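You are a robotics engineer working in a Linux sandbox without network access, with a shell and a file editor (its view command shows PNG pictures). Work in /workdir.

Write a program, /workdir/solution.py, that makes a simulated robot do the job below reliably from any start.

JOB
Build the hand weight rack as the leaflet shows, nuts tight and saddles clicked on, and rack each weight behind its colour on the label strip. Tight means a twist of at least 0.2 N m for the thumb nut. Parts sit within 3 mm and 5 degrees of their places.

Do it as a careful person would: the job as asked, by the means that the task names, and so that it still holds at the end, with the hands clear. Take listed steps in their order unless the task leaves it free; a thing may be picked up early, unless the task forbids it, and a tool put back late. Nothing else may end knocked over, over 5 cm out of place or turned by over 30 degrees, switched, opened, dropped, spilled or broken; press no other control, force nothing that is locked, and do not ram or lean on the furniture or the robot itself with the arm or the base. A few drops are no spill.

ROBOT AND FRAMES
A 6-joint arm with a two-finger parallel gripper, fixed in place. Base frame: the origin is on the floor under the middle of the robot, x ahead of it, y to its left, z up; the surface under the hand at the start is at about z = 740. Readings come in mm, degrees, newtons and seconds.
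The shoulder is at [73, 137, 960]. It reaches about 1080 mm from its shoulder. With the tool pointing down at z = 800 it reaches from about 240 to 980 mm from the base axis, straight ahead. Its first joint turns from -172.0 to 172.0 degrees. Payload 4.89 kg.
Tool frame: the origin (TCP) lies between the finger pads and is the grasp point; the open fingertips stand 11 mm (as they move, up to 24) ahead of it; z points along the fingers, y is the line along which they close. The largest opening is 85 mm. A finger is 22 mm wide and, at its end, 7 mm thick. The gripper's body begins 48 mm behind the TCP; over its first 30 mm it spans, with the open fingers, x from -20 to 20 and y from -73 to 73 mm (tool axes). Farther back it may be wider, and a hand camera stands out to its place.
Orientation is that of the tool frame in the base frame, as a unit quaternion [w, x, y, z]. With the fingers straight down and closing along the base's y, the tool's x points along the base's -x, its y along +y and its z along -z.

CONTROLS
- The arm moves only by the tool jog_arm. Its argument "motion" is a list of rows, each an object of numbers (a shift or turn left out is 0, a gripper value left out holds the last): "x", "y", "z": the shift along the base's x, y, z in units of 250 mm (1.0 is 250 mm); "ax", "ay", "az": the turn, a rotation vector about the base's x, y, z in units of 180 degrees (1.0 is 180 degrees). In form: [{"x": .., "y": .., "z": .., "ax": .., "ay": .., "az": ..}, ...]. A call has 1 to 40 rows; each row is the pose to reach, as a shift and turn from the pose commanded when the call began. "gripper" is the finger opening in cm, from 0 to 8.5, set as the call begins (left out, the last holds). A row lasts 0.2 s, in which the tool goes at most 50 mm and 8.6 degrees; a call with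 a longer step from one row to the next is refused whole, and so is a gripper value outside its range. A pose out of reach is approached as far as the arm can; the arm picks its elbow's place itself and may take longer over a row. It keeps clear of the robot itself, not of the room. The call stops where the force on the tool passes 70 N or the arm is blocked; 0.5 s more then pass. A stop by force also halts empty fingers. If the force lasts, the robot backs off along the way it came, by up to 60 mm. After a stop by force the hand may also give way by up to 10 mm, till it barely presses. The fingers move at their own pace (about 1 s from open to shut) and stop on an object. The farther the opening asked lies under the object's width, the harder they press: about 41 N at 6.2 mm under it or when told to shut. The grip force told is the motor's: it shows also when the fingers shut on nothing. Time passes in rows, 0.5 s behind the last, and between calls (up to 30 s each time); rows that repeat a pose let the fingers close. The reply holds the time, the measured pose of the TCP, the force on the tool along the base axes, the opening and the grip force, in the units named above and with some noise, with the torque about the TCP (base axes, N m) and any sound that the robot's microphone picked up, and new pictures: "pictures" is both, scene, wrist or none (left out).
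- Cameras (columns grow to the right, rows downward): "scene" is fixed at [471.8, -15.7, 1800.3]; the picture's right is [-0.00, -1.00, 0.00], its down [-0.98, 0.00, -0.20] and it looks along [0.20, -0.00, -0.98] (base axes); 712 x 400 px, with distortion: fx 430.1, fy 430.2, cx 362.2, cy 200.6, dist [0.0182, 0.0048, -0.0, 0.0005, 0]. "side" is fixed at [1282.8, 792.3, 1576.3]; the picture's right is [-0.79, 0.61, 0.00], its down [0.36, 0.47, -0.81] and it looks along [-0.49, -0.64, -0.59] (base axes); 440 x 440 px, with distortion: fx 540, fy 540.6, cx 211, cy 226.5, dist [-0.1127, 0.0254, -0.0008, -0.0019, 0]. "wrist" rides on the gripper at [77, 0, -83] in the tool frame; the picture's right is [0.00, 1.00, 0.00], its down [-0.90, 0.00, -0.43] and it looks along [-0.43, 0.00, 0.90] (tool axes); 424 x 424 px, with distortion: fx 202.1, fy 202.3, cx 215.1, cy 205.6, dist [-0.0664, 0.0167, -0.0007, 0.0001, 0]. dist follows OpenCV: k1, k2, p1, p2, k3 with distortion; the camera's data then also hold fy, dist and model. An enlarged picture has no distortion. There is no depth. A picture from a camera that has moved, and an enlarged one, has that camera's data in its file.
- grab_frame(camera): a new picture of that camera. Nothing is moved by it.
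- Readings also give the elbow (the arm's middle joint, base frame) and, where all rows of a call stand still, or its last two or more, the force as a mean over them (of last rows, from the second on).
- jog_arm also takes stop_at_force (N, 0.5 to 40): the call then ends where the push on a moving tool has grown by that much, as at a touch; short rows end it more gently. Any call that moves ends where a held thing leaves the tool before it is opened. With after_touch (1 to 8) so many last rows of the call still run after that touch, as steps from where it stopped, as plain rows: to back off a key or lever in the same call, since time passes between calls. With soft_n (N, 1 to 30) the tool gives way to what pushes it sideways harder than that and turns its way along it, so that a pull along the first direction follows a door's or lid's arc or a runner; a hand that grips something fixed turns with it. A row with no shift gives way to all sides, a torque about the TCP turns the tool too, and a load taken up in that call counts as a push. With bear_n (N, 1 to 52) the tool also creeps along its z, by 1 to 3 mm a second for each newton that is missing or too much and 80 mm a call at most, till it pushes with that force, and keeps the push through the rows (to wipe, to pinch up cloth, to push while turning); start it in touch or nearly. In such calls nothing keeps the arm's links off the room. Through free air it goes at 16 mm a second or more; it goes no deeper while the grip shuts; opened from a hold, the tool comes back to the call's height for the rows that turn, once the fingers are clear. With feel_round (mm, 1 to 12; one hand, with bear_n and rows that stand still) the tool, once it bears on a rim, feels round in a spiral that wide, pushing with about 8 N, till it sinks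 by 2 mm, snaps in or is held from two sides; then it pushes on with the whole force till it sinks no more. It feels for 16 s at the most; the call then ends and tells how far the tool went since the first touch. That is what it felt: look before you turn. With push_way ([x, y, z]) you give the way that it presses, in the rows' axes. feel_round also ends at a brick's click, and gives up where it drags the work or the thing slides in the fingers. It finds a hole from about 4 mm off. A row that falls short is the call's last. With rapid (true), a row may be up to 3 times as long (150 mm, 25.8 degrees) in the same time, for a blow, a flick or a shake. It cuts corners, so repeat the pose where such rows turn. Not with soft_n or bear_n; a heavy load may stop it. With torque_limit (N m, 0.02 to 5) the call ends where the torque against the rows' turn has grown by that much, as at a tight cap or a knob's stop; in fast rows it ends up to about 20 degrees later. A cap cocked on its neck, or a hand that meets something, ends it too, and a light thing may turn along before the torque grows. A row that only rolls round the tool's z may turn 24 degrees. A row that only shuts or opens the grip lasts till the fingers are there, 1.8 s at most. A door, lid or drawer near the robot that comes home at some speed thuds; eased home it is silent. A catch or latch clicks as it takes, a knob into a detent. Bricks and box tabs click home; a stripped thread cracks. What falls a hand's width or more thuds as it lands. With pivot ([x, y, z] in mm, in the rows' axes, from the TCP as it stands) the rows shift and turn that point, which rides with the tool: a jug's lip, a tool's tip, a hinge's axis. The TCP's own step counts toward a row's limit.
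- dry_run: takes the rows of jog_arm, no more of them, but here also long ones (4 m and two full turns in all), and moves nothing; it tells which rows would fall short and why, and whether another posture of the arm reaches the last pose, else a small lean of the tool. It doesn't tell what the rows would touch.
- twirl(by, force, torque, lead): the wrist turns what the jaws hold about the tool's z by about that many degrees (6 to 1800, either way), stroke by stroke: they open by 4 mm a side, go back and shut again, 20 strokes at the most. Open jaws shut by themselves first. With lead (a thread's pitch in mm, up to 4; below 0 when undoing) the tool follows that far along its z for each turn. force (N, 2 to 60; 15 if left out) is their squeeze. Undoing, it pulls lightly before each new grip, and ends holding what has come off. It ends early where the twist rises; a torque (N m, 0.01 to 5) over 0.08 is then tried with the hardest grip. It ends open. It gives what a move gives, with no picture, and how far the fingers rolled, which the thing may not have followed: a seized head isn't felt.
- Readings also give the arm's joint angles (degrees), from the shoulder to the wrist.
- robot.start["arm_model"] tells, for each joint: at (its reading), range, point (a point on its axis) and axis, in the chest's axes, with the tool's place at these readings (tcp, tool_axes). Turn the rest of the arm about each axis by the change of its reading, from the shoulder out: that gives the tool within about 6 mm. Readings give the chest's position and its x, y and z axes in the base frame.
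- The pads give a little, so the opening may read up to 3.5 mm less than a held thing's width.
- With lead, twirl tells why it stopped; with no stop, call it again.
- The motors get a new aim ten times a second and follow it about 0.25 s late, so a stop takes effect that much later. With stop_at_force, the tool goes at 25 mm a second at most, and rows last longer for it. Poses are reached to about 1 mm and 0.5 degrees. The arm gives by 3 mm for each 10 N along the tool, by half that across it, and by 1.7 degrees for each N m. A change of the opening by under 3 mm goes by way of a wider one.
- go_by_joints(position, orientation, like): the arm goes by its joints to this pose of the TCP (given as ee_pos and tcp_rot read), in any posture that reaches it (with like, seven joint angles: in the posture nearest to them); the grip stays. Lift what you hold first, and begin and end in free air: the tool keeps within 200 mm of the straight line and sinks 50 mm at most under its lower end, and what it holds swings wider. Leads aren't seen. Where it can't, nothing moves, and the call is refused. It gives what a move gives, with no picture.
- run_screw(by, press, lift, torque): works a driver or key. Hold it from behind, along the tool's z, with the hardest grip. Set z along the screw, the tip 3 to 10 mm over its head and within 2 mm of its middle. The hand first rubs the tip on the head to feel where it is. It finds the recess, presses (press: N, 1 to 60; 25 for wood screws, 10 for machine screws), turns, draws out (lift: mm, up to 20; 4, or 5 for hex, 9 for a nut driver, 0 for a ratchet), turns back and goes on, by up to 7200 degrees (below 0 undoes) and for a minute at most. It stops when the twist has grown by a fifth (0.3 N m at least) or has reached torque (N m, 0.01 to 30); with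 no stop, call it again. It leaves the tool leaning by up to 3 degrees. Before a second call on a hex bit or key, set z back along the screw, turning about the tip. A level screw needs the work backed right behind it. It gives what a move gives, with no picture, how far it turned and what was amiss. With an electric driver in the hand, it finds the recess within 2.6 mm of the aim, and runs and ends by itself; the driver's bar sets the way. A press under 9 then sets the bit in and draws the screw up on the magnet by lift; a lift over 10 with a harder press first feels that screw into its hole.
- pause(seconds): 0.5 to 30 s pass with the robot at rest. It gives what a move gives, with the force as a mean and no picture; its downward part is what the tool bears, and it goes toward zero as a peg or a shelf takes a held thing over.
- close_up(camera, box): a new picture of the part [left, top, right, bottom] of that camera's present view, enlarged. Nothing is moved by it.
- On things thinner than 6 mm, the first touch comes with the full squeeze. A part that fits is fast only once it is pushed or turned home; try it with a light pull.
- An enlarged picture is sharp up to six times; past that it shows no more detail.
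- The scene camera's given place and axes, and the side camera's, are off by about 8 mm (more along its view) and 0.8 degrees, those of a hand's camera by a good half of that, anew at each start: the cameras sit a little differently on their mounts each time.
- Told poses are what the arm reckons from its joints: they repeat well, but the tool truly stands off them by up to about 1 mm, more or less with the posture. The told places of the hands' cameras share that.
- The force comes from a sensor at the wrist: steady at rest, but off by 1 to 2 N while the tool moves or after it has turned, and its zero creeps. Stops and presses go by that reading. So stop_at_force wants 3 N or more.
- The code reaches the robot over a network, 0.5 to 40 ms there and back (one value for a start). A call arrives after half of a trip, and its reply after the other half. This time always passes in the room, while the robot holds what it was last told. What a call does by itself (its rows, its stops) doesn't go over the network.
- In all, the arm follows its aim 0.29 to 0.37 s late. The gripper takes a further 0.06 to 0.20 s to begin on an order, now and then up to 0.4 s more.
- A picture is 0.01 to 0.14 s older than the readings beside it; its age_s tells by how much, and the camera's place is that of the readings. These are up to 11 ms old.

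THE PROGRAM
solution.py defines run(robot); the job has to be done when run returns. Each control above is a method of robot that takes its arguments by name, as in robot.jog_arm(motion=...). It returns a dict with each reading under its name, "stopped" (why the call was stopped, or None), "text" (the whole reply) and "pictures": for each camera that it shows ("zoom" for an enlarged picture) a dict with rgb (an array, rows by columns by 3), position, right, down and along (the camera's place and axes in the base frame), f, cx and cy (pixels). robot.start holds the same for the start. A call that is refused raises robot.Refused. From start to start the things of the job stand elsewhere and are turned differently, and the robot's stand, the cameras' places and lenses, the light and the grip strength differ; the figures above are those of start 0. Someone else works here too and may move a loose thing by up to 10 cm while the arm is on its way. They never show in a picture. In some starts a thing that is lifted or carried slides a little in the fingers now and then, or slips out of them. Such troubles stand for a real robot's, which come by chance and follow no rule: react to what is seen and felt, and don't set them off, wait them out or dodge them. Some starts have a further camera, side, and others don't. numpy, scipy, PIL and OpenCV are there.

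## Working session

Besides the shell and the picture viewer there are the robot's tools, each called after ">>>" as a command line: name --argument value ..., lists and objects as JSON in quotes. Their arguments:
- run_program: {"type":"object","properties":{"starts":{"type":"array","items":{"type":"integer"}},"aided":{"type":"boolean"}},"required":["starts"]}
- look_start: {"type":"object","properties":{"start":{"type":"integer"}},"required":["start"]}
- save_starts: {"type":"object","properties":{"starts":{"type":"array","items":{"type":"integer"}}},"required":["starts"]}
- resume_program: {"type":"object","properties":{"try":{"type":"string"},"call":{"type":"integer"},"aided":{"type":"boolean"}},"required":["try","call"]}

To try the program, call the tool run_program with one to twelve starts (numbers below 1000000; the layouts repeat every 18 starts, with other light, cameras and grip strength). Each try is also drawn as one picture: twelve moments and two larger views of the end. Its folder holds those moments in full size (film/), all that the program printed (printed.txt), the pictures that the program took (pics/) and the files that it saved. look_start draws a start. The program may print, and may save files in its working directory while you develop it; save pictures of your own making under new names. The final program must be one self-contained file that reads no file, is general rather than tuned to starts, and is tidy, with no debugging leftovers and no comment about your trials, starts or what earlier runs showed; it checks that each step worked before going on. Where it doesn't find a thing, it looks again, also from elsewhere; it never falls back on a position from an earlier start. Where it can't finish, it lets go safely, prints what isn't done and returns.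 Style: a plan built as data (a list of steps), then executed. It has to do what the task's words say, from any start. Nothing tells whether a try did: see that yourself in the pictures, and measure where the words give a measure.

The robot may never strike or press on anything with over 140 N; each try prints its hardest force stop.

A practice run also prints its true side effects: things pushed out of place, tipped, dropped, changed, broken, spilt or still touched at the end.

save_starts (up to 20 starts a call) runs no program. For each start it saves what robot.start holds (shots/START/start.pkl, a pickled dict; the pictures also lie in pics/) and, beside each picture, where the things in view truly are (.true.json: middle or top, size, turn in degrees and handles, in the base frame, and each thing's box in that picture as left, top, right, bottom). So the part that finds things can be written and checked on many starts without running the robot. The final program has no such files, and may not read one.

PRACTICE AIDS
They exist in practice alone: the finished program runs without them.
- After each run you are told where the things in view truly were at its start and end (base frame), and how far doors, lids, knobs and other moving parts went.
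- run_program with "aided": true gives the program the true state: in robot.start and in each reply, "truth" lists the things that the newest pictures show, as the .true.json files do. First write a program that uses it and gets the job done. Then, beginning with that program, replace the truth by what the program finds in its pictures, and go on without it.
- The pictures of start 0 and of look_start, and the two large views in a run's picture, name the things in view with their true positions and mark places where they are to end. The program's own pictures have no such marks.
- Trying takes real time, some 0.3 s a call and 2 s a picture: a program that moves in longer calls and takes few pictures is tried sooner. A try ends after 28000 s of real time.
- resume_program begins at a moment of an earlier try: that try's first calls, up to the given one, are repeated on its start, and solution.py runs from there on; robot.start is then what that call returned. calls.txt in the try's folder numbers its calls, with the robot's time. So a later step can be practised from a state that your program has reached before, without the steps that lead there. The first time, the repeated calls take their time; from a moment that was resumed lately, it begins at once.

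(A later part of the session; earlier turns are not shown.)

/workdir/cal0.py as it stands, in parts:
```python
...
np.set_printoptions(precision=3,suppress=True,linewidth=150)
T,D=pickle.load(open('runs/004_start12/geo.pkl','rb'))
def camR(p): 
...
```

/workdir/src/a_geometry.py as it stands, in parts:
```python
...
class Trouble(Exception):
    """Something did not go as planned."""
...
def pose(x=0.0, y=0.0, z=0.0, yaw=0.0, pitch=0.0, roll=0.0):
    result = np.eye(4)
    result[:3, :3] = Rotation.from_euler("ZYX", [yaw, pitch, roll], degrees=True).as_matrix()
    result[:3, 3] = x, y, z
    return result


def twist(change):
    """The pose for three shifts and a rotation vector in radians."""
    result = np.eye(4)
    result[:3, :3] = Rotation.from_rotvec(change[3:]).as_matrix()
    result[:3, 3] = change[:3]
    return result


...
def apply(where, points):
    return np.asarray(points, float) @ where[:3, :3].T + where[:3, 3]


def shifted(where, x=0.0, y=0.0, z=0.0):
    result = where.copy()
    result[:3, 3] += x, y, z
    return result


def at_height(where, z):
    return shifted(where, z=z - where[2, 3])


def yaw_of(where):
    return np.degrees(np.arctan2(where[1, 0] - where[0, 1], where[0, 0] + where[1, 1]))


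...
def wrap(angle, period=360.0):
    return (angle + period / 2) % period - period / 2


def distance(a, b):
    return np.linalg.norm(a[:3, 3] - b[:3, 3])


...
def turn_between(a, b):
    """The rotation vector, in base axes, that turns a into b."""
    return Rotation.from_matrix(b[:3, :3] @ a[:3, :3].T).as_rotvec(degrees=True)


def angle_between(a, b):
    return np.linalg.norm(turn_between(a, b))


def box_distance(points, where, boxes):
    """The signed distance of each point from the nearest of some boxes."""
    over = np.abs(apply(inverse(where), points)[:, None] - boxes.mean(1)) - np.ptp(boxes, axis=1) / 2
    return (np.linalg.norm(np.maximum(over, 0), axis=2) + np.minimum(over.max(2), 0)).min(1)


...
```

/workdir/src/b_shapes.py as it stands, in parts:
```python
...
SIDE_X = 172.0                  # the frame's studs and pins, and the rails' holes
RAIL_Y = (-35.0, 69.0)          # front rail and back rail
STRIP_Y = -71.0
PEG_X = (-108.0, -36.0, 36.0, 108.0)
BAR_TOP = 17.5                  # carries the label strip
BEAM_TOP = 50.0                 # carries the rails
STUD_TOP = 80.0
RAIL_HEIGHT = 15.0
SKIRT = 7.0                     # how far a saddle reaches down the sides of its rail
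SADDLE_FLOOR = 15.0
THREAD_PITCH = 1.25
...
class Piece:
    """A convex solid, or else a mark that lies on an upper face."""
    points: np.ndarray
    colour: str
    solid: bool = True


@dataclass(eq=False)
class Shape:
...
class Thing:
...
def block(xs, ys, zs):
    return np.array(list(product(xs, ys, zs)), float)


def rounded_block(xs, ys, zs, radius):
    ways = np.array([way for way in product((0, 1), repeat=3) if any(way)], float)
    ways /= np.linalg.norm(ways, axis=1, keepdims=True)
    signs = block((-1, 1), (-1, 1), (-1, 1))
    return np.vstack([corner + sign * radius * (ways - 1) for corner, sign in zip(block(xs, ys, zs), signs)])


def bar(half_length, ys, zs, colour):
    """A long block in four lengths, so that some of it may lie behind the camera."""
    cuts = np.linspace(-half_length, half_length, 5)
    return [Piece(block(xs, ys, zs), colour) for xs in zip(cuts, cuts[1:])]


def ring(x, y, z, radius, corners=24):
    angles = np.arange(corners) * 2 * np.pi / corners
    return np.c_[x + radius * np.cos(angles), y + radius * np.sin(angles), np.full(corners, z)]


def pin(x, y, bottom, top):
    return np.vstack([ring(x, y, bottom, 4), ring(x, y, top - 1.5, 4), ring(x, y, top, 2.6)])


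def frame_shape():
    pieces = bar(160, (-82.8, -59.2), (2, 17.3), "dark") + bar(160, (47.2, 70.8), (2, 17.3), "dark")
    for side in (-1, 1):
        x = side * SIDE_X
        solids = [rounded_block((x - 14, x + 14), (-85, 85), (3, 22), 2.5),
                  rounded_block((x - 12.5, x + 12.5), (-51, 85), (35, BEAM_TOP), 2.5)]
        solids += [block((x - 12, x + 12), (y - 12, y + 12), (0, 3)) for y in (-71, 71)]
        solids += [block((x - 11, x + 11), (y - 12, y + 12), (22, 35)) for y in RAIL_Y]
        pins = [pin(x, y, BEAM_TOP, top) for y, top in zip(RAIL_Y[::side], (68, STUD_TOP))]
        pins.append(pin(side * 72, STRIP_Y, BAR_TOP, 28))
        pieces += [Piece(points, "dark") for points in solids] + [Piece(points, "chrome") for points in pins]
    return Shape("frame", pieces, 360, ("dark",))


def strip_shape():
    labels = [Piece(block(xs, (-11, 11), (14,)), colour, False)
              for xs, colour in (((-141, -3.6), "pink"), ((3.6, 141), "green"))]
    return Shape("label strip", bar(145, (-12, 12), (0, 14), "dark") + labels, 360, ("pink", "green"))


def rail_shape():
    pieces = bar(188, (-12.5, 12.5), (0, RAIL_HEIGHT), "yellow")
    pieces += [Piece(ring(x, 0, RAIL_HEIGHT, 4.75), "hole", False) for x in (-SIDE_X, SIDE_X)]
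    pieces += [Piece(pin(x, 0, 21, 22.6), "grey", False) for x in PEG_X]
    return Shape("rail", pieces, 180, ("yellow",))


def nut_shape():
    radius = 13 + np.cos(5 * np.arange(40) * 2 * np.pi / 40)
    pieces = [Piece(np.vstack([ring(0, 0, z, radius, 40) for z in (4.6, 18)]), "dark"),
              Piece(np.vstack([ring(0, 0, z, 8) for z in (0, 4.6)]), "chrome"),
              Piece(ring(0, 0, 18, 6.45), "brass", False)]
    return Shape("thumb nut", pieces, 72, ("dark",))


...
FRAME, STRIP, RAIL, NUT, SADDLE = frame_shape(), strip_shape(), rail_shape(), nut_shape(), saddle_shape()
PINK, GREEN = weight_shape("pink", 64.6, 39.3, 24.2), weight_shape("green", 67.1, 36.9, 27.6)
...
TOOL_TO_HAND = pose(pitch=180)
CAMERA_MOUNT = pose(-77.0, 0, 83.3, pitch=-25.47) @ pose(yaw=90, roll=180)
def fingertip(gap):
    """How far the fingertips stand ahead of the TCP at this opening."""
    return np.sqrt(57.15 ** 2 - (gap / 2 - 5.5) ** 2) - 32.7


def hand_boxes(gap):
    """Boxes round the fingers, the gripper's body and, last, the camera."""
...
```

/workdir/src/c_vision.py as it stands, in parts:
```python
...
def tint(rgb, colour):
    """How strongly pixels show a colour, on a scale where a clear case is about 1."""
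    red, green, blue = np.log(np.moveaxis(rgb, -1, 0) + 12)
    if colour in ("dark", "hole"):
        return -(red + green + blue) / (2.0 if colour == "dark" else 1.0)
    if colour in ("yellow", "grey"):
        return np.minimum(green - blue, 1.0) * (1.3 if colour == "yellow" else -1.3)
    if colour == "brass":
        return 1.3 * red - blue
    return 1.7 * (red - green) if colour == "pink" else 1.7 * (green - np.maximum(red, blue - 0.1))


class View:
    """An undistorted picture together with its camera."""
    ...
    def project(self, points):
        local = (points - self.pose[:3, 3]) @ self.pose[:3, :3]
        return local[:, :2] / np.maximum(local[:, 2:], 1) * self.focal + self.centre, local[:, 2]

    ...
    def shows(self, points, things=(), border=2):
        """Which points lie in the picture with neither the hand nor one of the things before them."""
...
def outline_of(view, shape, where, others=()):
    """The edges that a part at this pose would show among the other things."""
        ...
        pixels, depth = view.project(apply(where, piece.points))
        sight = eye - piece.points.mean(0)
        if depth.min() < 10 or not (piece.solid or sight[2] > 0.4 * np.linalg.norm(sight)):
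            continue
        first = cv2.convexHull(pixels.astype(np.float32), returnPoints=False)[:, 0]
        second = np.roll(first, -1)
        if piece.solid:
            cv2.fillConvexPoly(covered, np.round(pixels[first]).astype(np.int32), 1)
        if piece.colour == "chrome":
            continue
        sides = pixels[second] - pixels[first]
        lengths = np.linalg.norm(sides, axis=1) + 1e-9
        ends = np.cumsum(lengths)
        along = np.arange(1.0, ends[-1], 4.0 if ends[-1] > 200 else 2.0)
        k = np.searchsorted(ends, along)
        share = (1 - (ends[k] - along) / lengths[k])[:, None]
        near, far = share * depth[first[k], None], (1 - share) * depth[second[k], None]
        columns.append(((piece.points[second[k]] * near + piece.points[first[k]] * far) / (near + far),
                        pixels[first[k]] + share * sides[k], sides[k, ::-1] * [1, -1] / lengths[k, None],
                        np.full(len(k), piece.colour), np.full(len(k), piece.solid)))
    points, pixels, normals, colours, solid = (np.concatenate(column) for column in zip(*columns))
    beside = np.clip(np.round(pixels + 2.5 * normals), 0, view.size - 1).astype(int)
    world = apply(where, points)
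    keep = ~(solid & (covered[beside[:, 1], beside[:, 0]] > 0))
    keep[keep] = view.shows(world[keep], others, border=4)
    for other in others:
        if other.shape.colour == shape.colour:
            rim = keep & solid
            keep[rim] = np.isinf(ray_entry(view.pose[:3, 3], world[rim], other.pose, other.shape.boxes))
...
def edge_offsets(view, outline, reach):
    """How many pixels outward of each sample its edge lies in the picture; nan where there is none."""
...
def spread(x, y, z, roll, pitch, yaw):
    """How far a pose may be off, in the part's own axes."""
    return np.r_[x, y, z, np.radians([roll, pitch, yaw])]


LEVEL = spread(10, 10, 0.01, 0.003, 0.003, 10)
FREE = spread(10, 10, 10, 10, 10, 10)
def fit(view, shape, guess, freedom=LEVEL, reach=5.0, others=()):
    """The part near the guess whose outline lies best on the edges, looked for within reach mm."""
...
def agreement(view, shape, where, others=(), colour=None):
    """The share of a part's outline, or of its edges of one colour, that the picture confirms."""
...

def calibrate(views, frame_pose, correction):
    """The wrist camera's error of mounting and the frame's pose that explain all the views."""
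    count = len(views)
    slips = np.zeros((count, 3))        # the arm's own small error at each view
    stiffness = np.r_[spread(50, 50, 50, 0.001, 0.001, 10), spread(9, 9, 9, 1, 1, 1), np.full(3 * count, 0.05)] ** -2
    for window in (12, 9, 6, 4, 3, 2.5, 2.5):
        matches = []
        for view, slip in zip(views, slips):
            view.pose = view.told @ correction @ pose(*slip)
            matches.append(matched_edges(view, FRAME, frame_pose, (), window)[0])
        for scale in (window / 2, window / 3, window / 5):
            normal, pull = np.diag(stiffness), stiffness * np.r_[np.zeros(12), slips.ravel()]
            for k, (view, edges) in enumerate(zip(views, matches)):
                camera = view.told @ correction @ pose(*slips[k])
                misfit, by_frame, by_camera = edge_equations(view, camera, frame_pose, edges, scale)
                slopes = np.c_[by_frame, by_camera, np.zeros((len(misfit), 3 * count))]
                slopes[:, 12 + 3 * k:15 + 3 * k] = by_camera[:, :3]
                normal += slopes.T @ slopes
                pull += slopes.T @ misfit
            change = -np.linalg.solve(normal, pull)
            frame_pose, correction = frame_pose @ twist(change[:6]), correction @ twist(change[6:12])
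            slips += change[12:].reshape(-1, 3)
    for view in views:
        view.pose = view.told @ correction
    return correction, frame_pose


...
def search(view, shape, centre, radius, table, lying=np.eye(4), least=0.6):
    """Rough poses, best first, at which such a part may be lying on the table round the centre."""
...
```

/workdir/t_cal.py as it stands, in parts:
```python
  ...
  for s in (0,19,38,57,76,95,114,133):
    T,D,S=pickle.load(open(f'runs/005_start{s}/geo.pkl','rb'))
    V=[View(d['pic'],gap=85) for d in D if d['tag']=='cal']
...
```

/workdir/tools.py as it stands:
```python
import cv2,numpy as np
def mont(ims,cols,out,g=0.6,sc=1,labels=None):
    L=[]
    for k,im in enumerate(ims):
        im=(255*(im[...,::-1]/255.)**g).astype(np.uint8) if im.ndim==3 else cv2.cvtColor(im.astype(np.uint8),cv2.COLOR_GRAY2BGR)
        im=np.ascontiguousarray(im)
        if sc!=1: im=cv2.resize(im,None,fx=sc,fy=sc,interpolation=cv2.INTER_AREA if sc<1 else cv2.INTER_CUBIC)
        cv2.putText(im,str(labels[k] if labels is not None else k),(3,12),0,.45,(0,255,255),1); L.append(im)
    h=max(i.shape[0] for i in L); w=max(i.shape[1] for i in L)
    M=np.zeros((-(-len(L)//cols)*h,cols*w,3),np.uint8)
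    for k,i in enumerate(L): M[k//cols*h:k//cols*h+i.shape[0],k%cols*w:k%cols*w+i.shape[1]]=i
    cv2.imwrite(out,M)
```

View /workdir/v/a.png

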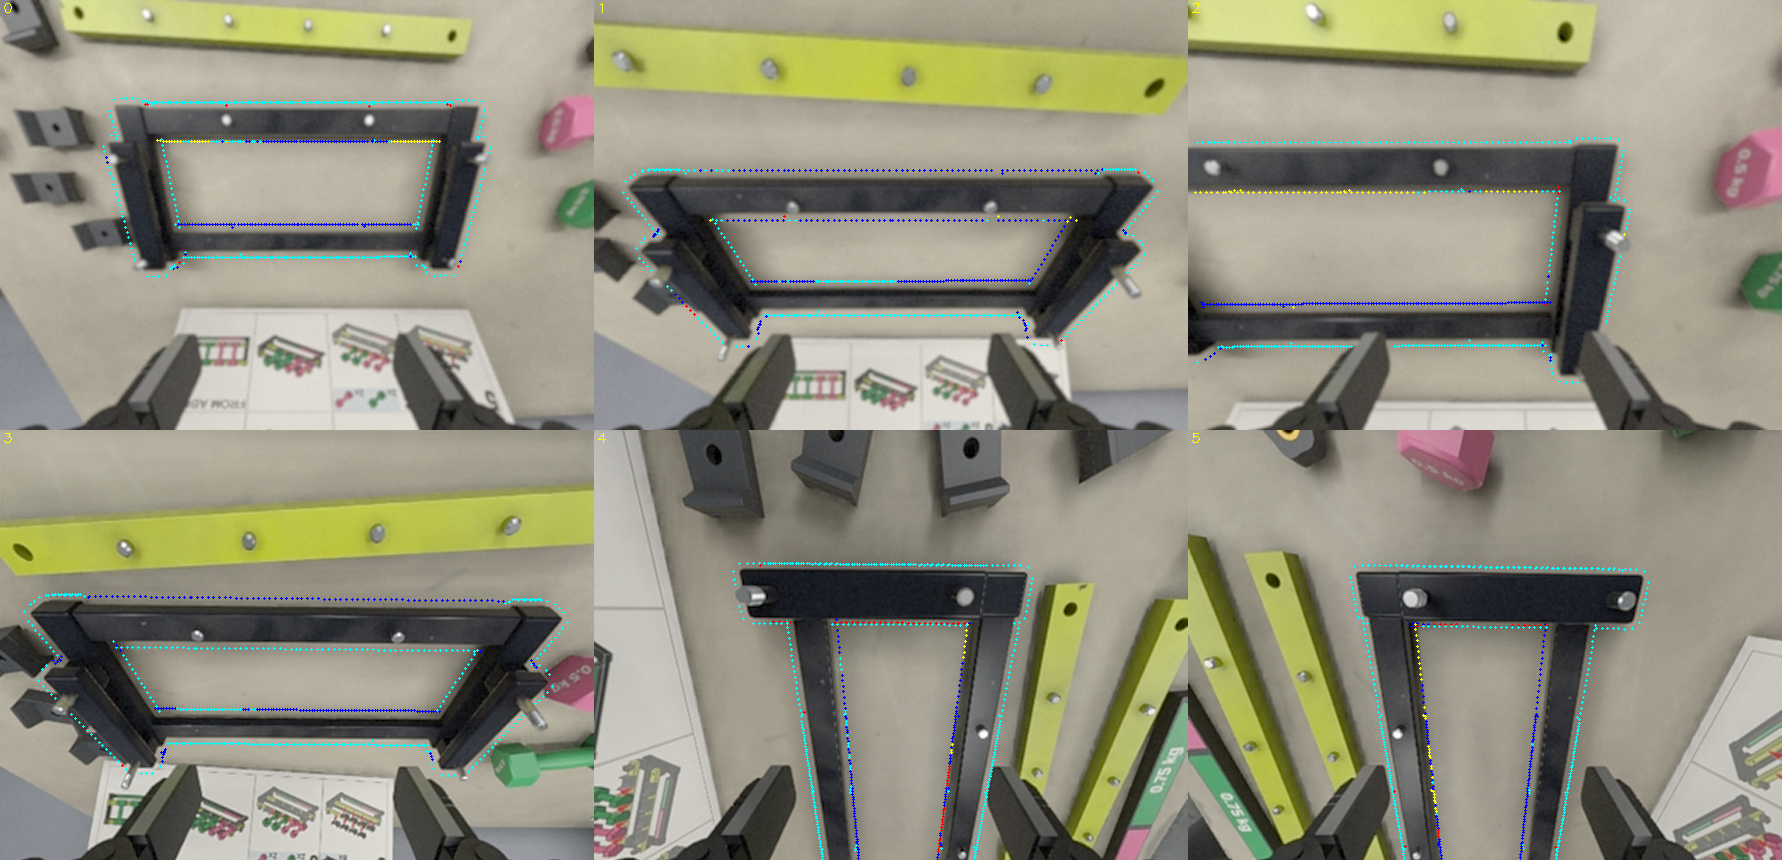

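```bash
cd /workdir; python3 - <<'E'
import re
s=open('src/b_shapes.py').read()
s=s.replace('''    solid: bool = True

''','''    solid: bool = True
    crisp: float = np.inf       # how far below its top its edges can be measured

''')
s=s.replace('''def bar(half_length, ys, zs, colour):''','''def bar(half_length, ys, zs):''').replace('''[Piece(block(xs, ys, zs), colour) for xs in zip(cuts, cuts[1:])]''','''[block(xs, ys, zs) for xs in zip(cuts, cuts[1:])]''')
a=s.index('def frame_shape'); b=s.index('def strip_shape')
s=s[:a]+'''def frame_shape():
    beams = bar(160, (-82.8, -59.2), (3, 17.3)) + bar(160, (47.2, 70.8), (3, 17.3))
    fittings = []
    for side in (-1, 1):
        x = side * SIDE_X
        beams += [rounded_block((x - 14, x + 14), (-85, 85), (3, 22), 2.5),
                  rounded_block((x - 12.5, x + 12.5), (-51, 85), (35, BEAM_TOP), 2.5)]
        fittings += [block((x - 12, x + 12), (y - 12, y + 12), (0, 3)) for y in (-71, 71)]
        fittings += [block((x - 11, x + 11), (y - 12, y + 12), (22, 35)) for y in RAIL_Y]
        fittings += [pin(x, y, BEAM_TOP, top) for y, top in zip(RAIL_Y[::side], (68, STUD_TOP))]
        fittings.append(pin(side * 72, STRIP_Y, BAR_TOP, 28))
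    pieces = [Piece(points, "dark", crisp=3) for points in beams]
    return Shape("frame", pieces + [Piece(points, "dark", crisp=0) for points in fittings], 360, ("dark",))


'''+s[b:]
s=s.replace('''    return Shape("label strip", bar(145, (-12, 12), (0, 14), "dark") + labels, 360, ("pink", "green"))''','''    body = [Piece(points, "dark", crisp=0) for points in bar(145, (-12, 12), (0, 14))]
    return Shape("label strip", body + labels, 360, ("pink", "green"))''')
s=s.replace('''bar(188, (-12.5, 12.5), (0, RAIL_HEIGHT), "yellow")''','''[Piece(points, "yellow") for points in bar(188, (-12.5, 12.5), (0, RAIL_HEIGHT))]''')
s=s.replace('(0, 4.6)]), "chrome")','(0, 4.6)]), "brass", crisp=0)')
open('src/b_shapes.py','w').write(s)
s=open('src/c_vision.py').read()
s=s.replace('''        if piece.colour == "chrome":
''','''        if not piece.crisp:
''')
a=s.index('        columns.append(((piece'); b=s.index('    points, pixels, normals, colours, solid')
s=s[:a]+'''        points = (piece.points[second[k]] * near + piece.points[first[k]] * far) / (near + far)
        samples = (points, pixels[first[k]] + share * sides[k], sides[k, ::-1] * [1, -1] / lengths[k, None],
                   np.full(len(k), piece.colour), np.full(len(k), piece.solid))
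        columns.append([column[points[:, 2] > piece.points[:, 2].max() - piece.crisp] for column in samples])
'''+s[b:]
open('src/c_vision.py','w').write(s)
E
cat > t3.py <<'E'
from t_cal import *
from scipy.optimize import least_squares
import t_cal
# refit the frame's upper edges on many starts
sets=[]
T,D=pickle.load(open('runs/004_start12/geo.pkl','rb'))
sets.append(([View(d['pic'],gap=85) for d in D if d['tag']=='frame'],pose(628.5,-271.2,740.6,-130.65),twist(np.array([-1.21,-2.4,5.38,-0.25/200,-0.66/200,-1.94/200]))))
for s in (0,19,38,57,76,95,114,133):
    T,D,S=pickle.load(open(f'runs/005_start{s}/geo.pkl','rb')); fr=[t for t in T if 'frame' in t['name']][0]
    sets.append(([View(d['pic'],gap=85) for d in D if d['tag']=='cal'],pose(*fr['centre'][:2],740,fr['yaw']),np.eye(4)))
for V,g,C in sets:
    C,fp=calibrate(V,g,C)
    E=np.array([np.r_[(inverse(fp)@f)[:2,3],yaw_of(inverse(fp)@f)] for f in [fit(v,FRAME,fp).pose for v in V]])
    print(C[:3,3],turn_between(np.eye(4),C),fp[2,3].round(2),np.array([agreement(v,FRAME,fp) for v in V]).min(),'err',np.abs(E).max(0))
    R={}
    for v in V:
        o=outline_of(v,FRAME,fp); e=edge_offsets(v,o,3); z=v.project(apply(fp,o.points))[1]; eye=apply(inverse(fp),v.pose[:3,3])
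        n=np.c_[o.normals,-(((o.pixels-v.centre)/v.focal)*o.normals).sum(1)]; k=np.linalg.norm(n,axis=1); n=(n/k[:,None])@(inverse(fp)@v.pose)[:3,:3].T
        for p,m,x,d in zip(o.points,n,e/k,z):
            if np.isfinite(x): R.setdefault(('bar' if p[2]<18 else 'low' if p[2]<30 else 'up')+('X' if abs(m[0])>abs(m[1]) else 'Y')+('t' if m[2]>.35 else ''),[]).append(x*d/v.focal)
    print('    ',{k:round(float(np.median(R[k])),2) for k in sorted(R)})
E
python3 t3.py
```

```text
[-1.16 -2.4   5.71] [-0.07 -0.2  -0.6 ] 740.39 0.328 err [1.88 1.29 0.37]
     {'barY': -0.14, 'barYt': -0.12, 'lowX': 0.14, 'lowXt': -0.3, 'lowY': -0.34, 'lowYt': -0.17, 'upX': 0.24, 'upXt': 0.04, 'upY': -0.2, 'upYt': -0.11}
[1.72 0.34 1.88] [-0.42  0.06 -0.27] 739.73 0.9088145896656535 err [0.68 0.19 0.09]
     {'barX': 1.65, 'barXt': 1.07, 'barY': -0.06, 'barYt': -0.0, 'lowX': 0.37, 'lowXt': -0.02, 'lowY': -0.31, 'lowYt': 0.03, 'upX': 0.26, 'upXt': 0.26, 'upY': -0.45, 'upYt': -0.05}
[ -2.67  -4.54 -11.07] [ 0.01  0.35 -0.08] 739.63 0.9625468164794008 err [0.41 0.25 0.05]
     {'barX': 0.61, 'barXt': 1.43, 'barY': 0.06, 'barYt': -0.09, 'lowX': -0.11, 'lowXt': -0.12, 'lowY': -0.16, 'lowYt': 0.01, 'upX': 0.18, 'upXt': 0.23, 'upY': -0.11, 'upYt': -0.04}
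[ 3.75 -2.14 -4.57] [-0.12  0.16  0.69] 740.12 0.8565737051792829 err [0.49 0.31 0.08]
     {'barX': 0.36, 'barXt': 0.83, 'barY': 0.02, 'barYt': -0.07, 'lowX': -0.42, 'lowXt': -0.06, 'lowY': -0.25, 'lowYt': -0.07, 'upX': 0.29, 'upXt': 0.18, 'upY': -0.46, 'upYt': -0.03}
[-0.33  4.11 -9.74] [-0.12 -0.26 -0.36] 739.42 0.7545454545454545 err [0.48 0.2  0.11]
     {'barX': 0.67, 'barXt': 2.17, 'barY': 0.0, 'barYt': -0.06, 'lowX': 0.08, 'lowXt': -0.23, 'lowY': -0.22, 'lowYt': -0.04, 'upX': 0.28, 'upXt': 0.26, 'upY': -0.19, 'upYt': -0.06}
[ 1.51  3.01 -4.17] [-0.37  0.59  0.31] 738.83 0.8812949640287769 err [0.34 0.42 0.11]
     {'barX': 1.21, 'barXt': 0.1, 'barY': -0.05, 'barYt': -0.03, 'lowX': 0.02, 'lowXt': -0.06, 'lowY': -0.34, 'lowYt': 0.06, 'upX': 0.15, 'upXt': 0.16, 'upY': -0.36, 'upYt': -0.08}
[ 1.11 -5.66  8.58] [-0.32 -0.1   0.3 ] 739.08 0.7972972972972973 err [0.47 0.22 0.13]
     {'barX': 0.68, 'barXt': -0.18, 'barY': -0.03, 'barYt': -0.07, 'lowX': -0.14, 'lowXt': -0.05, 'lowY': -0.31, 'lowYt': -0.13, 'upX': 0.18, 'upXt': 0.24, 'upY': -0.52, 'upYt': -0.07}
[1.18 1.66 1.51] [0.   0.41 0.27] 738.69 0.8083623693379791 err [0.67 0.52 0.11]
     {'barX': 0.4, 'barXt': 0.38, 'barY': -0.13, 'barYt': -0.09, 'lowX': 0.47, 'lowXt': 0.11, 'lowY': -0.39, 'lowYt': 0.2, 'upX': 0.07, 'upXt': 0.23, 'upY': -0.64, 'upYt': -0.06}
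[-0.68 -2.1  -0.44] [-0.49 -0.04  0.24] 739.37 0.8098859315589354 err [0.65 0.41 0.18]
     {'barX': 0.72, 'barXt': 1.19, 'barY': -0.04, 'barYt': -0.07, 'lowX': -0.2, 'lowXt': -0.09, 'lowY': -0.28, 'lowYt': 0.02, 'upX': 0.21, 'upXt': 0.29, 'upY': -0.4, 'upYt': -0.08}
```

```bash
cd /workdir; python3 - <<'E'
s=open('src/b_shapes.py').read()
a=s.index('def frame_shape'); b=s.index('def strip_shape')
s=s[:a]+'''def frame_shape():
    beams = bar(160, (-82.7, -59.3), (3, 17.3)) + bar(160, (47.3, 70.7), (3, 17.3))
    fittings, pins = [], []
    for side in (-1, 1):
        x = side * SIDE_X
        beams += [rounded_block((x - 14, x + 14), (-84.7, 84.7), (3, 22), 2.5),
                  rounded_block((x - 12.7, x + 12.7), (-50.7, 84.7), (35, BEAM_TOP), 2.5)]
        fittings += [block((x - 12, x + 12), (y - 12, y + 12), (0, 3)) for y in (-71, 71)]
        fittings += [block((x - 11, x + 11), (y - 12, y + 12), (22, 35)) for y in RAIL_Y]
        pins += [(x, y, BEAM_TOP, top) for y, top in zip(RAIL_Y[::side], (68, STUD_TOP))]
        pins.append((side * 72, STRIP_Y, BAR_TOP, 28))
    pieces = [Piece(points, "dark", crisp=3) for points in beams]
    pieces += [Piece(points, "dark", crisp=0) for points in fittings + [pin(*each) for each in pins]]
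    pieces += [Piece(pin(x, y, top - 1.2, top), "metal", False) for x, y, _, top in pins]
    return Shape("frame", pieces, 360, ("dark",))


'''+s[b:]
s=s.replace("ring(x, y, top - 1.5, 4), ring(x, y, top, 2.6)","ring(x, y, top - 1.2, 4), ring(x, y, top, 2.8)").replace("pin(x, 0, 21, 22.6)","pin(x, 0, 21, 22.2)")
open('src/b_shapes.py','w').write(s)
s=open('src/c_vision.py').read()
s=s.replace('''    if colour in ("dark", "hole"):
        return -(red + green + blue) / (2.0 if colour == "dark" else 1.0)''','''    if colour in ("dark", "hole", "metal"):
        return (red + green + blue) * {"dark": -0.5, "hole": -1.0, "metal": 0.5}[colour]''')
s=s.replace('def calibrate(views, frame_pose, correction):','def calibrate(views, frame_pose, correction, reach):').replace('for window in (12, 9, 6, 4, 3, 2.5, 2.5):','for window in np.geomspace(reach, 2.5, 7):')
open('src/c_vision.py','w').write(s)
E
cat > src/d_arm.py <<'E'
# ------------------------------------------------------------------ moving

SHUT, WIDE = 0.0, 85.0


class Arm:
    """The robot's controls in terms of the hand's pose."""

    def __init__(self, robot):
        self.robot = robot
        self.lenses = robot.start["pictures"]
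        self.axis = np.array(robot.start["arm_model"]["point"][0][:2])
        self.correction = np.eye(4)     # of the wrist camera's told place
        self.drift = np.zeros(6)        # from the pose reading to the finer one that pictures give
        self.note(robot.start)

    def note(self, reply):
        self.reading = reply
        self.gap = reply["finger_gap"]
        w, x, y, z = reply["tcp_rot"]
        self.told = pose(*reply["ee_pos"])
        self.told[:3, :3] = Rotation.from_quat([x, y, z, w]).as_matrix() @ TOOL_TO_HAND[:3, :3]
        self.pose = shifted(self.told, *self.drift[:3])
        self.pose[:3, :3] = twist(self.drift)[:3, :3] @ self.told[:3, :3]
        return reply

    def wrist_angle(self, where):
        """The hand's yaw as the last joint has it, and the first joint's angle."""
        x, y = where[:2, 3] - self.axis
        first = np.degrees(np.arctan2(y, x) - np.arcsin(min(1, 134 / np.hypot(x, y))))
        return wrap(yaw_of(where) - first), first

    def radius(self, where):
        return np.linalg.norm(where[:2, 3] - self.axis)

    def rows(self, poses):
        return [dict(zip(("x", "y", "z", "ax", "ay", "az"),
                         np.r_[(each[:3, 3] - self.pose[:3, 3]) / 250, turn_between(self.pose, each) / 180].tolist()))
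                for each in poses]

    def path(self, target, stride=45.0, turn=8.0):
        """Poses from here to the target, turning the way round that the wrist allows."""
        yaws = sum(self.wrist_angle(self.pose)), sum(self.wrist_angle(target))
        leans = [pose(yaw=-yaw) @ each for yaw, each in zip(yaws, (self.pose, target))]
        lean = np.radians(turn_between(*leans))
        count = int(1 + max(distance(self.pose, target) / stride,
                            (abs(yaws[1] - yaws[0]) + angle_between(*leans)) / turn))
        poses = []
        for share in np.arange(1, count + 1) / count:
            step = pose(yaw=yaws[0] + share * (yaws[1] - yaws[0])) @ twist(np.r_[0, 0, 0, share * lean]) @ leans[0]
            step[:3, 3] = self.pose[:3, 3] + share * (target[:3, 3] - self.pose[:3, 3])
            poses.append(step)
        return poses

    def reaches(self, target):
        if abs(self.wrist_angle(target)[0]) > 165:
            return False
        rows = self.rows(self.path(target, 400, 60))
        text = self.robot.dry_run(motion=rows)["text"]
        return f"row {len(rows)}" not in text and "last pose" not in text

    def jog(self, poses, **options):
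        return self.note(self.robot.jog_arm(motion=self.rows(poses), **options))

    def move(self, target, stride=45.0):
        """Goes to the target through free air."""
        poses = self.path(target, stride) + [target]
        for first in range(0, len(poses), 21):
            if self.jog(poses[first:first + 21])["stopped"]:
                raise Trouble(f"the move was stopped: {self.reading['stopped']}")
        if distance(self.pose, target) > 8 or angle_between(self.pose, target) > 4:
            raise Trouble("the arm fell short of its aim")

    def settle(self, target, within=0.15, degrees=0.15):
        """Goes to the target and then takes out what the joints fell short by."""
        for _ in range(5):
            if distance(self.pose, target) < within and angle_between(self.pose, target) < degrees:
                return
            self.move(target)

    def feel(self, target, force, stride=4.0):
        """Goes slowly toward the target; tells whether a touch ended the move."""
        stride = max(stride, distance(self.pose, target) / 36)
        return bool(self.jog(self.path(target, stride) + [target], stop_at_force=force)["stopped"])

    def grip(self, gap):
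        self.jog([self.pose], gripper=float(np.clip(gap, SHUT, WIDE)) / 10)

    def look(self, points=None, margin=12.0, camera="wrist"):
        """A view of the points, enlarged as far as they allow, or else all that the camera sees."""
        lens = self.lenses[camera]
        height, width = lens["rgb"].shape[:2]
        box = [0, 0, width, height]
        if points is not None:
            local = apply(inverse(self.pose @ CAMERA_MOUNT @ self.correction), points)
            depth = np.maximum(local[:, 2:], 20)
            flat = np.clip(local[:, :2] / depth, -1.2, 1.2)
            square = (flat ** 2).sum(1, keepdims=True)
            pixels = flat * (1 + lens["dist"][0] * square + lens["dist"][1] * square ** 2) * lens["f"]
            pixels = np.clip(pixels + [lens["cx"], lens["cy"]], 0, [width, height])
            half = np.clip(np.ptp(pixels, axis=0).max() / 2 + margin * lens["f"] / depth.mean(),
                           height / 12, height / 2)
            centre = np.clip((pixels.min(0) + pixels.max(0)) / 2, half, [width - half, height - half])
            box = np.r_[centre - half, centre + half].round().astype(int).tolist()
        picture = self.robot.close_up(camera=camera, box=box)["pictures"]["zoom"]
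        if camera != "wrist":
            return View(picture)
        view = View(picture, self.correction, self.gap)
        self.pose = view.hand.copy()
        self.drift[:3] = self.pose[:3, 3] - self.told[:3, 3]
        self.drift[3:] += 0.3 * (np.radians(turn_between(self.told, self.pose)) - self.drift[3:])
        return view


E
cat > src/e_bench.py <<'E'
# ------------------------------------------------------------------ what lies where

TABLE_HEIGHT = 740.0            # roughly; the calibration measures it

# Hand poses over the frame, in axes whose y points away from the robot.
CALIBRATION_POSES = [pose(0, 20, 270, 90), pose(-80, 0, 190, 90, roll=-22), pose(80, 0, 190, 90, roll=22),
                     pose(0, -90, 200, 90, -22), pose(90, 0, 140, 180), pose(-110, 0, 230, 180),
                     pose(-90, 0, 140, 0), pose(110, 0, 230, 0)]

# Spots of the table to look over, in the same axes.
SURVEY_SPOTS = [(0, -170), (330, -190), (330, 30), (-350, -170), (-370, 60),
                (0, -320), (0, 20), (560, -80), (-580, -80), (330, -380), (-350, -380)]


class Bench:
    """Keeps track of the frame, the parts built on to it and the loose ones."""

    def __init__(self, arm):
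        self.arm = arm
        self.table = TABLE_HEIGHT
        self.frame = None
        self.built = []         # things with their poses in the frame's axes
        self.loose = []
        self.held = None        # a thing with its pose in the hand's axes

    @property
    def facing(self):
        """The frame's pose, turned so that y points away from the robot."""
        away = self.frame[:2, 1] @ (self.frame[:2, 3] - self.arm.axis)
        return self.frame if away > 0 else self.frame @ pose(yaw=180)

    def on_frame(self, without=None):
        return [Thing(part.shape, self.frame @ part.pose) for part in self.built if part is not without]

    def in_hand(self):
        return [Thing(self.held.shape, self.arm.pose @ self.held.pose)] if self.held else []

    def things(self, without=None):
        """All that stands on the table."""
        loose = [thing for thing in self.loose if thing is not without]
        return [Thing(FRAME, self.frame)] + self.on_frame(without) + loose

    def look_over(self, point, height=340.0):
        """A wide view of the table round a point, leaning out to it where it is far."""
        offset = point[:2] - self.arm.axis
        far = np.linalg.norm(offset)
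        near = np.clip(far, 330, 790)
        x, y = self.arm.axis + offset * near / far
        lean = np.degrees(np.arctan2(near - far, height))
        target = pose(x, y, self.table + height, np.degrees(np.arctan2(offset[1], offset[0])), lean)
        if self.held and self.held.shape in (STRIP, RAIL):
            target = at_height(shifted(self.arm.pose, *(target[:2, 3] - self.arm.pose[:2, 3])), target[2, 3])
        if self.arm.pose[2, 3] < target[2, 3] - 100:
            self.arm.move(at_height(self.arm.pose, max(self.arm.pose[2, 3], self.table + 170)))
        self.arm.move(target)
        return self.arm.look(apply(self.arm.pose, block((-115, 5), (-55, 55), (-17,))), 0)

    def find_frame(self):
        """Finds the frame roughly: with the scene camera, or else with the hand's from several places."""
        ahead = np.r_[self.arm.axis + [550, 0], 0]
        for bearing in (None, 0, -40, 40, -80, 80):
            views = [(self.arm.look(camera="scene"), ahead, 700)]
            if bearing is not None:
                spot = apply(pose(*self.arm.axis, yaw=bearing), [650, 0, 0])
                views.append((self.look_over(spot, 420), spot, 400))
            for view, centre, radius in views:
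                for guess in search(view, FRAME, centre, radius, self.table, least=0.5)[:1]:
                    if self.spot_frame(guess[:3, 3]):
                        return
        raise Trouble("the frame is nowhere to be seen")

    def spot_frame(self, point):
        view = self.look_over(point, 400)
        for guess in search(view, FRAME, point, 150, self.table, least=0.5):
            self.frame = fit(view, FRAME, guess, reach=12).pose
            return True
        return False

    def calibrate_camera(self):
        """Finds how the wrist camera sits, and with that the frame's pose and the table's height."""
        for _ in range(3):
            self.find_frame()
            wide, close = [], []
            facing = self.facing
            for station in CALIBRATION_POSES:
                self.arm.move(facing @ station)
                wide.append(self.arm.look())
                corners = [apply(facing, block((x,), (y - 35, y + 35), (20, 70)))
                           for x, y in product((-SIDE_X, SIDE_X), (-50, 50))]
                corners = [corner for corner in corners if wide[-1].shows(corner).all()]
                close += [self.arm.look(corner, 18) for corner in corners[:1] + corners[1:][-1:]]
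            results = []
            for turn in (0, 180):
                correction, frame = calibrate(wide, facing @ pose(yaw=turn), np.eye(4), 14)
                correction, frame = calibrate(close, frame, correction, 8)
                matches = [agreement(view, FRAME, frame) for view in close]
                results.append((np.percentile(matches, 25), correction, frame))
            match, correction, frame = max(results, key=lambda result: result[0])
            if match > 0.55:
                self.arm.correction, self.frame, self.table = correction, frame, frame[2, 3]
                return
        raise Trouble("the pictures of the frame do not agree")

    def examine(self, shape, guess, freedom=LEVEL, reach=6.0, without=None):
        """The part at about this pose, measured in an enlarged picture."""
        view = self.arm.look(apply(guess, shape.points))
        others = self.things(without) + self.in_hand()
        thing = fit(view, shape, guess, freedom, reach, others)
        if shape is NUT:
            turned = [fit(view, shape, thing.pose @ pose(yaw=turn), freedom, 2, others) for turn in (24, 48)]
            thing = max([thing] + turned, key=lambda each: each.match)
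            thing.match = min(thing.match, agreement(view, NUT, thing.pose, others, "brass"))
        return thing

    def count(self, shape):
        return sum(thing.shape is shape for thing in self.loose)

    def survey(self, wanted, near=None):
        """Looks over the table, spot by spot, until it knows of so many loose parts of each shape."""
        spots = [apply(self.facing, (x, y, 0)) for x, y in SURVEY_SPOTS]
        if near is not None:
            spots = [near] + sorted(spots, key=lambda spot: np.linalg.norm(spot - near))
        for spot in spots:
            missing = [shape for shape, number in wanted.items() if self.count(shape) < number]
            if not missing:
                return
            view = self.look_over(spot)
            for shape in missing:
                for guess in search(view, shape, spot, 300, self.table):
                    middle = apply(guess, [shape.middle])
                    if any(box_distance(middle, thing.pose, thing.shape.boxes)[0] < 4 for thing in self.things()):
                        continue
                    rough = fit(view, shape, guess, others=self.things())
                    if rough.match > 0.4 and view.shows(apply(rough.pose, shape.points)).mean() > 0.9:
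                        thing = self.examine(shape, rough.pose, reach=4)
                        if thing.match > 0.6:
                            self.loose.append(thing)

    def measure_frame(self):
        """Measures the frame finely from above each of its ends."""
        facing = self.facing
        yaw = 0 if abs(wrap(yaw_of(self.arm.pose) - yaw_of(facing))) < 90 else 180
        stations = [facing @ pose(x, 0, 150, yaw) @ pose(70) for x in (-SIDE_X, SIDE_X)]
        stations.sort(key=lambda station: distance(station, self.arm.pose))
        self.arm.move(at_height(self.arm.pose, stations[0][2, 3]))
        ends, places = [], []
        for station in stations:
            self.arm.move(station)
            x = np.sign(apply(inverse(self.frame), station[:3, 3])[0]) * SIDE_X
            view = self.arm.look(apply(self.frame, block((x,), (-85, 85), (BEAM_TOP,))), 6)
            seen = fit(view, FRAME, self.frame, LEVEL, 5, self.on_frame() + self.loose + self.in_hand())
            if seen.match < 0.55:
                raise Trouble("the frame is not where it was")
            ends.append(np.array([x, 15, 0]))
            places.append(apply(seen.pose, ends[-1]))
        along = (places[1] - places[0]) * np.sign(ends[1][0])
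        self.frame = pose(*np.mean(places, axis=0), np.degrees(np.arctan2(along[1], along[0]))) @ pose(y=-15)


E
cat > src/f_build.py <<'E'
# ------------------------------------------------------------------ building

@dataclass
class Grasp:
    hand: np.ndarray            # the hand's pose in the part's axes
    width: float
    cost: float = 0.0
    opening: float = 0.0


@dataclass(eq=False)
class Step:
    title: str
    shape: Shape
    place: np.ndarray           # in the frame's axes
    entry: float                # how far above its place the part first meets the rack
    fasten: object              # the Builder's method that takes it from there


def grasps_of(shape):
    def grasp(width, tip, yaw, cost=0.0, x=0.0):
        return Grasp(pose(x, 0, tip + fingertip(width), yaw), width, cost)

    if shape is NUT:
        return [grasp(27, 3, yaw) for yaw in range(0, 360, 36)]
    if shape is SADDLE:
        return [grasp(33, 3, 0), grasp(33, 3, 180), grasp(52, 10, 90, 3), grasp(52, 10, 270, 3)]
    if shape in (STRIP, RAIL):
        return [grasp(shape.size[1], 2.5, yaw, abs(x) / 4, x) for yaw in (0, 180) for x in (0, -12, 12)]
    return [grasp(23, shape.middle[2] - 16, yaw) for yaw in (0, 180)]


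def hand_points(gap):
    return np.vstack([block(*(np.linspace(a, b, 4) for a, b in box.T)) for box in hand_boxes(gap)])


class Builder:
    def __init__(self, robot):
        self.arm = Arm(robot)
        self.bench = Bench(self.arm)

    def clearance(self, points, without=None):
        return min(box_distance(points, thing.pose, thing.shape.boxes).min() for thing in self.bench.things(without))

    def goals(self, step):
        return [self.bench.frame @ step.place @ pose(yaw=turn) for turn in np.arange(0, 360, step.shape.symmetry)]

    def strain(self, hand):
        angle = abs(self.arm.wrist_angle(hand)[0])
        return angle / 100 + 100 * (angle > 160)

    def best_grasp(self, thing, step):
        rated = []
        for grasp in grasps_of(thing.shape):
            hand = thing.pose @ grasp.hand
            room = self.clearance(apply(hand, hand_points(grasp.width)), thing)
            grasp.opening = grasp.width + np.clip(room, 4, 16)
            grasp.cost += self.strain(hand) + max(0, 7 - room) * 2
            grasp.cost += min(self.strain(goal @ grasp.hand) for goal in self.goals(step))
            rated.append(grasp)
        return min(rated, key=lambda grasp: grasp.cost)

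    def travel(self, target, height):
        arm = self.arm
        z = self.bench.table + height
        if arm.pose[2, 3] < z - 1:
            arm.move(at_height(arm.pose, z))
        arm.move(at_height(target, max(z, target[2, 3])))
        if target[2, 3] < z:
            arm.move(target)

    def fetch(self, step):
        arm, bench = self.arm, self.bench
        bench.survey({step.shape: 1})
        things = [thing for thing in bench.loose if thing.shape is step.shape]
        thing = min(things, key=lambda each: self.best_grasp(each, step).cost + arm.radius(each.pose) / 300)
        grasp = self.best_grasp(thing, step)
        self.travel(at_height(thing.pose @ grasp.hand, bench.table + 125), 160)
        arm.grip(grasp.width + 30)
        seen = bench.examine(thing.shape, thing.pose, without=thing)
        if seen.match < 0.55:
            bench.loose.remove(thing)
            raise Trouble("not there")
        thing.pose = seen.pose
        grasp = self.best_grasp(thing, step)
        hand = thing.pose @ grasp.hand
        arm.grip(grasp.opening)
        arm.settle(shifted(hand, z=45), 0.5, 0.4)
        if arm.feel(hand, 6):
            raise Trouble("touch")
        arm.settle(hand, 0.3, 0.3)
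        arm.grip(SHUT)
        bench.loose.remove(thing)
        bench.held = Thing(thing.shape, inverse(grasp.hand))
        self.grasp = grasp

    def align(self, step):
        arm, bench = self.arm, self.bench
        goal = min(self.goals(step), key=lambda goal: self.strain(goal @ self.grasp.hand)
                   + angle_between(goal @ self.grasp.hand, arm.pose) / 200)
        self.travel(shifted(goal @ self.grasp.hand, z=step.entry + 6), self.grasp.hand[2, 3] + (135 if step.shape in (PINK, GREEN) else 98))
        for _ in range(2):
            view = arm.look(np.vstack([apply(arm.pose @ bench.held.pose, step.shape.points), apply(goal, step.shape.points)]), 6)
            seen = fit(view, step.shape, arm.pose @ bench.held.pose, spread(3, 1, 1, 0.3, 2, 1), 3)
            bench.held.pose = inverse(arm.pose) @ seen.pose
            arm.settle(shifted(goal, z=step.entry + 3) @ inverse(bench.held.pose))
        return goal @ inverse(bench.held.pose)

    def lay(self, home):
        self.arm.feel(shifted(home, z=-2), 6, 2)
        print('LAY', self.arm.pose[:3, 3] - home[:3, 3])

    def click(self, home):
        self.lay(home)
        self.arm.jog([self.arm.pose] * 8, bear_n=30)
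        print('CLICK', self.arm.pose[:3, 3] - home[:3, 3])

    def screw(self, home):
        self.lay(home)
        for _ in range(5):
            reply = self.arm.note(self.arm.robot.twirl(by=1800, lead=THREAD_PITCH, torque=0.4))
            print('SCREW', self.arm.pose[:3, 3] - home[:3, 3])
            if reply["stopped"]:
                break

    def do(self, step):
        arm, bench = self.arm, self.bench
        if step.shape in (STRIP, RAIL, NUT):
            bench.measure_frame()
        self.fetch(step)
        step.fasten(self, self.align(step))
        arm.grip(self.grasp.width + 12)
        bench.held = None
        arm.move(shifted(arm.pose, z=70))
        seen = bench.examine(step.shape, bench.frame @ step.place, FREE, 3)
        print('PLACED', step.title, seen.match, (inverse(bench.frame @ step.place) @ seen.pose)[:3, 3], turn_between(bench.frame @ step.place, seen.pose))
        bench.built.append(Thing(step.shape, step.place))


def make_plan():
    """The leaflet's steps, with the place of each part in the frame's axes."""
    rail_top = BEAM_TOP + RAIL_HEIGHT
    rails = list(zip(("front", "back"), RAIL_Y))
    plan = [Step("label strip", STRIP, pose(0, STRIP_Y, BAR_TOP), 11, Builder.lay)]
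    plan += [Step(f"{name} rail", RAIL, pose(0, y, BEAM_TOP), STUD_TOP - BEAM_TOP, Builder.lay) for name, y in rails]
    plan += [Step(f"nut on the {name} rail", NUT, pose(x, y, rail_top), STUD_TOP - rail_top, Builder.screw)
             for (name, y), x in zip(rails, (-SIDE_X, SIDE_X))]
    plan += [Step(f"saddle {k + 1} on the {name} rail", SADDLE, pose(x, y, rail_top - SKIRT), 8, Builder.click)
             for name, y in rails for k, x in enumerate(PEG_X)]
    plan += [Step(f"{shape.name} in place {k + 1}", shape,
                  pose(x, np.mean(RAIL_Y), rail_top - SKIRT + SADDLE_FLOOR, 90), 13, Builder.lay)
             for k, (x, shape) in enumerate(zip(PEG_X, (PINK, PINK, GREEN, GREEN)))]
    return plan


def run(robot):
    plan = make_plan()
    builder = Builder(robot)
    builder.bench.calibrate_camera()
    builder.bench.survey({step.shape: sum(other.shape is step.shape for other in plan) for step in plan})
    for step in plan:
        builder.do(step)
E
cat > src/z_dev.py <<'E'


# ---- development hooks
import pickle, time, traceback
np.set_printoptions(precision=2, suppress=True, linewidth=200)
_LOG = open('log.txt', 'w'); _print = print; _N = [0]; _VIEWS = []
def print(*a, **k):
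    _print(*a, file=_LOG, flush=True)
    if not (isinstance(a[0], str) and a[0].split()[0].isupper()): _print(*a)
class _Spy:
    def __init__(s, r): s._r = r; s.start = r.start; s.Refused = r.Refused
    def __getattr__(s, name):
        def call(**k):
            r = getattr(s._r, name)(**k); _N[0] += 1
            skip = ('time_s', 'ee_pos', 'tcp_rot', 'contact_force', 'ft_torque', 'finger_gap', 'gripper_force', 'joint', 'elbow', 'chest', 'mean force')
            extra = [l for l in r['text'].split('\n') if not l.startswith(skip)]
            o = {a: (round(b, 2) if isinstance(b, float) else b) for a, b in k.items() if a != 'motion'}
            if 'ee_pos' in r and (o or extra or r['stopped']):
                print('CALL', _N[0], name, o, 't', r['time_s'], r['ee_pos'], 'F', r['contact_force'], 'M', r['ft_torque'], 'gap', r['finger_gap'], r['gripper_force'], r['stopped'] or '', extra or '')
            elif name == 'dry_run': print('DRY', _N[0], r['text'])
            s.truth = r.get('truth')
            return r
        return call
_look = Arm.look
def _dlook(self, *a, **k):
    v = _look(self, *a, **k); v.n = _N[0]; v.fits = []
    _VIEWS.append(dict(n=v.n, png=cv2.imencode('.png', v.rgb.astype(np.uint8))[1], told=v.told, pose=v.pose.copy(), f=v.focal, c=v.centre, gap=v.gap, fits=v.fits, truth=self.robot.truth))
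    return v
Arm.look = _dlook
_fit = fit
def fit(view, shape, guess, freedom=LEVEL, reach=5.0, others=()):
    t = _fit(view, shape, guess, freedom, reach, others); d = inverse(guess) @ t.pose
    who = [f.name for f in traceback.extract_stack()[-4:-1]]
    print('FIT', view.n, who[-2], who[-1], shape.name, '%.2f' % t.match, d[:3, 3], turn_between(np.eye(4), d))
    view.fits.append(dict(shape=shape.name, guess=guess.copy(), pose=t.pose.copy(), match=t.match, freedom=freedom, reach=reach, who=who, others=[(o.shape.name, o.pose.copy()) for o in others]))
    return t
_do = Builder.do
def _ddo(self, step):
    b = self.bench
    print('STEP', step.title, 'call', _N[0], 'frame', b.frame[:3, 3], '%.2f' % yaw_of(b.frame), 'cpu %.0f' % time.process_time())
    pickle.dump(dict(title=step.title, frame=b.frame, table=b.table, corr=self.arm.correction, drift=self.arm.drift, lenses=self.arm.lenses, axis=self.arm.axis,
                     built=[(t.shape.name, t.pose) for t in b.built], loose=[(t.shape.name, t.pose) for t in b.loose]), open('state_%d.pkl' % _N[0], 'wb')) if False else None
    return _do(self, step)
Builder.do = _ddo
_run = run
def run(robot):
    try: _run(_Spy(robot))
    except Exception: print('crash', traceback.format_exc()[-900:])
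    finally: pickle.dump(_VIEWS, open('views.pkl', 'wb'))
E
cat > build.sh <<'E'
#!/bin/bash
cd /workdir; cat src/[a-h]_*.py > solution.py; cp solution.py lib.py
if [ "$1" = dev ]; then cat src/z_dev.py $2 >> solution.py; fi
python3 -m py_compile solution.py
E
chmod +x build.sh; ./build.sh dev; python3 - <<'E'
from lib import *
import pickle,time
for i in range(18):
    d=pickle.load(open(f'shots/{i}/start.pkl','rb')); p=dict(d['pictures']['scene'])
    K=np.array([[p['f'],0,p['cx']],[0,p['fy'],p['cy']],[0,0,1]]); p['rgb']=cv2.undistort(p['rgb'],K,p['dist'])
    t=time.time(); c=search(View(p),FRAME,[610,0],700,740,least=.5)
    print(i,[(x[:2,3].round().tolist(),round(yaw_of(x))) for x in c],round(time.time()-t),end='; ')
E
```

```text
0 [([734.0, -188.0], -134)] 6; 1 [([702.0, -144.0], -132)] 6; 2 [([810.0, -204.0], -137)] 4; 3 [([706.0, -140.0], 40)] 5; 4 [([606.0, -244.0], -140)] 6; 5 [([634.0, -268.0], -137)] 5; 6 [([566.0, -296.0], -140)] 6; 7 [([766.0, -236.0], -132)] 5; 8 [([750.0, -356.0], -132)] 6; 9 [([722.0, -216.0], -140)] 5; 10 [([734.0, -132.0], -140)] 5; 11 [([626.0, -196.0], -134)] 4; 12 [([622.0, -272.0], -132)] 4; 13 [([742.0, -152.0], 48)] 4; 14 [([718.0, -220.0], -129)] 4; 15 [([682.0, -288.0], -129)] 4; 16 [([554.0, -300.0], -137)] 6; 17 [([634.0, -304.0], -132)] 4; 
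```

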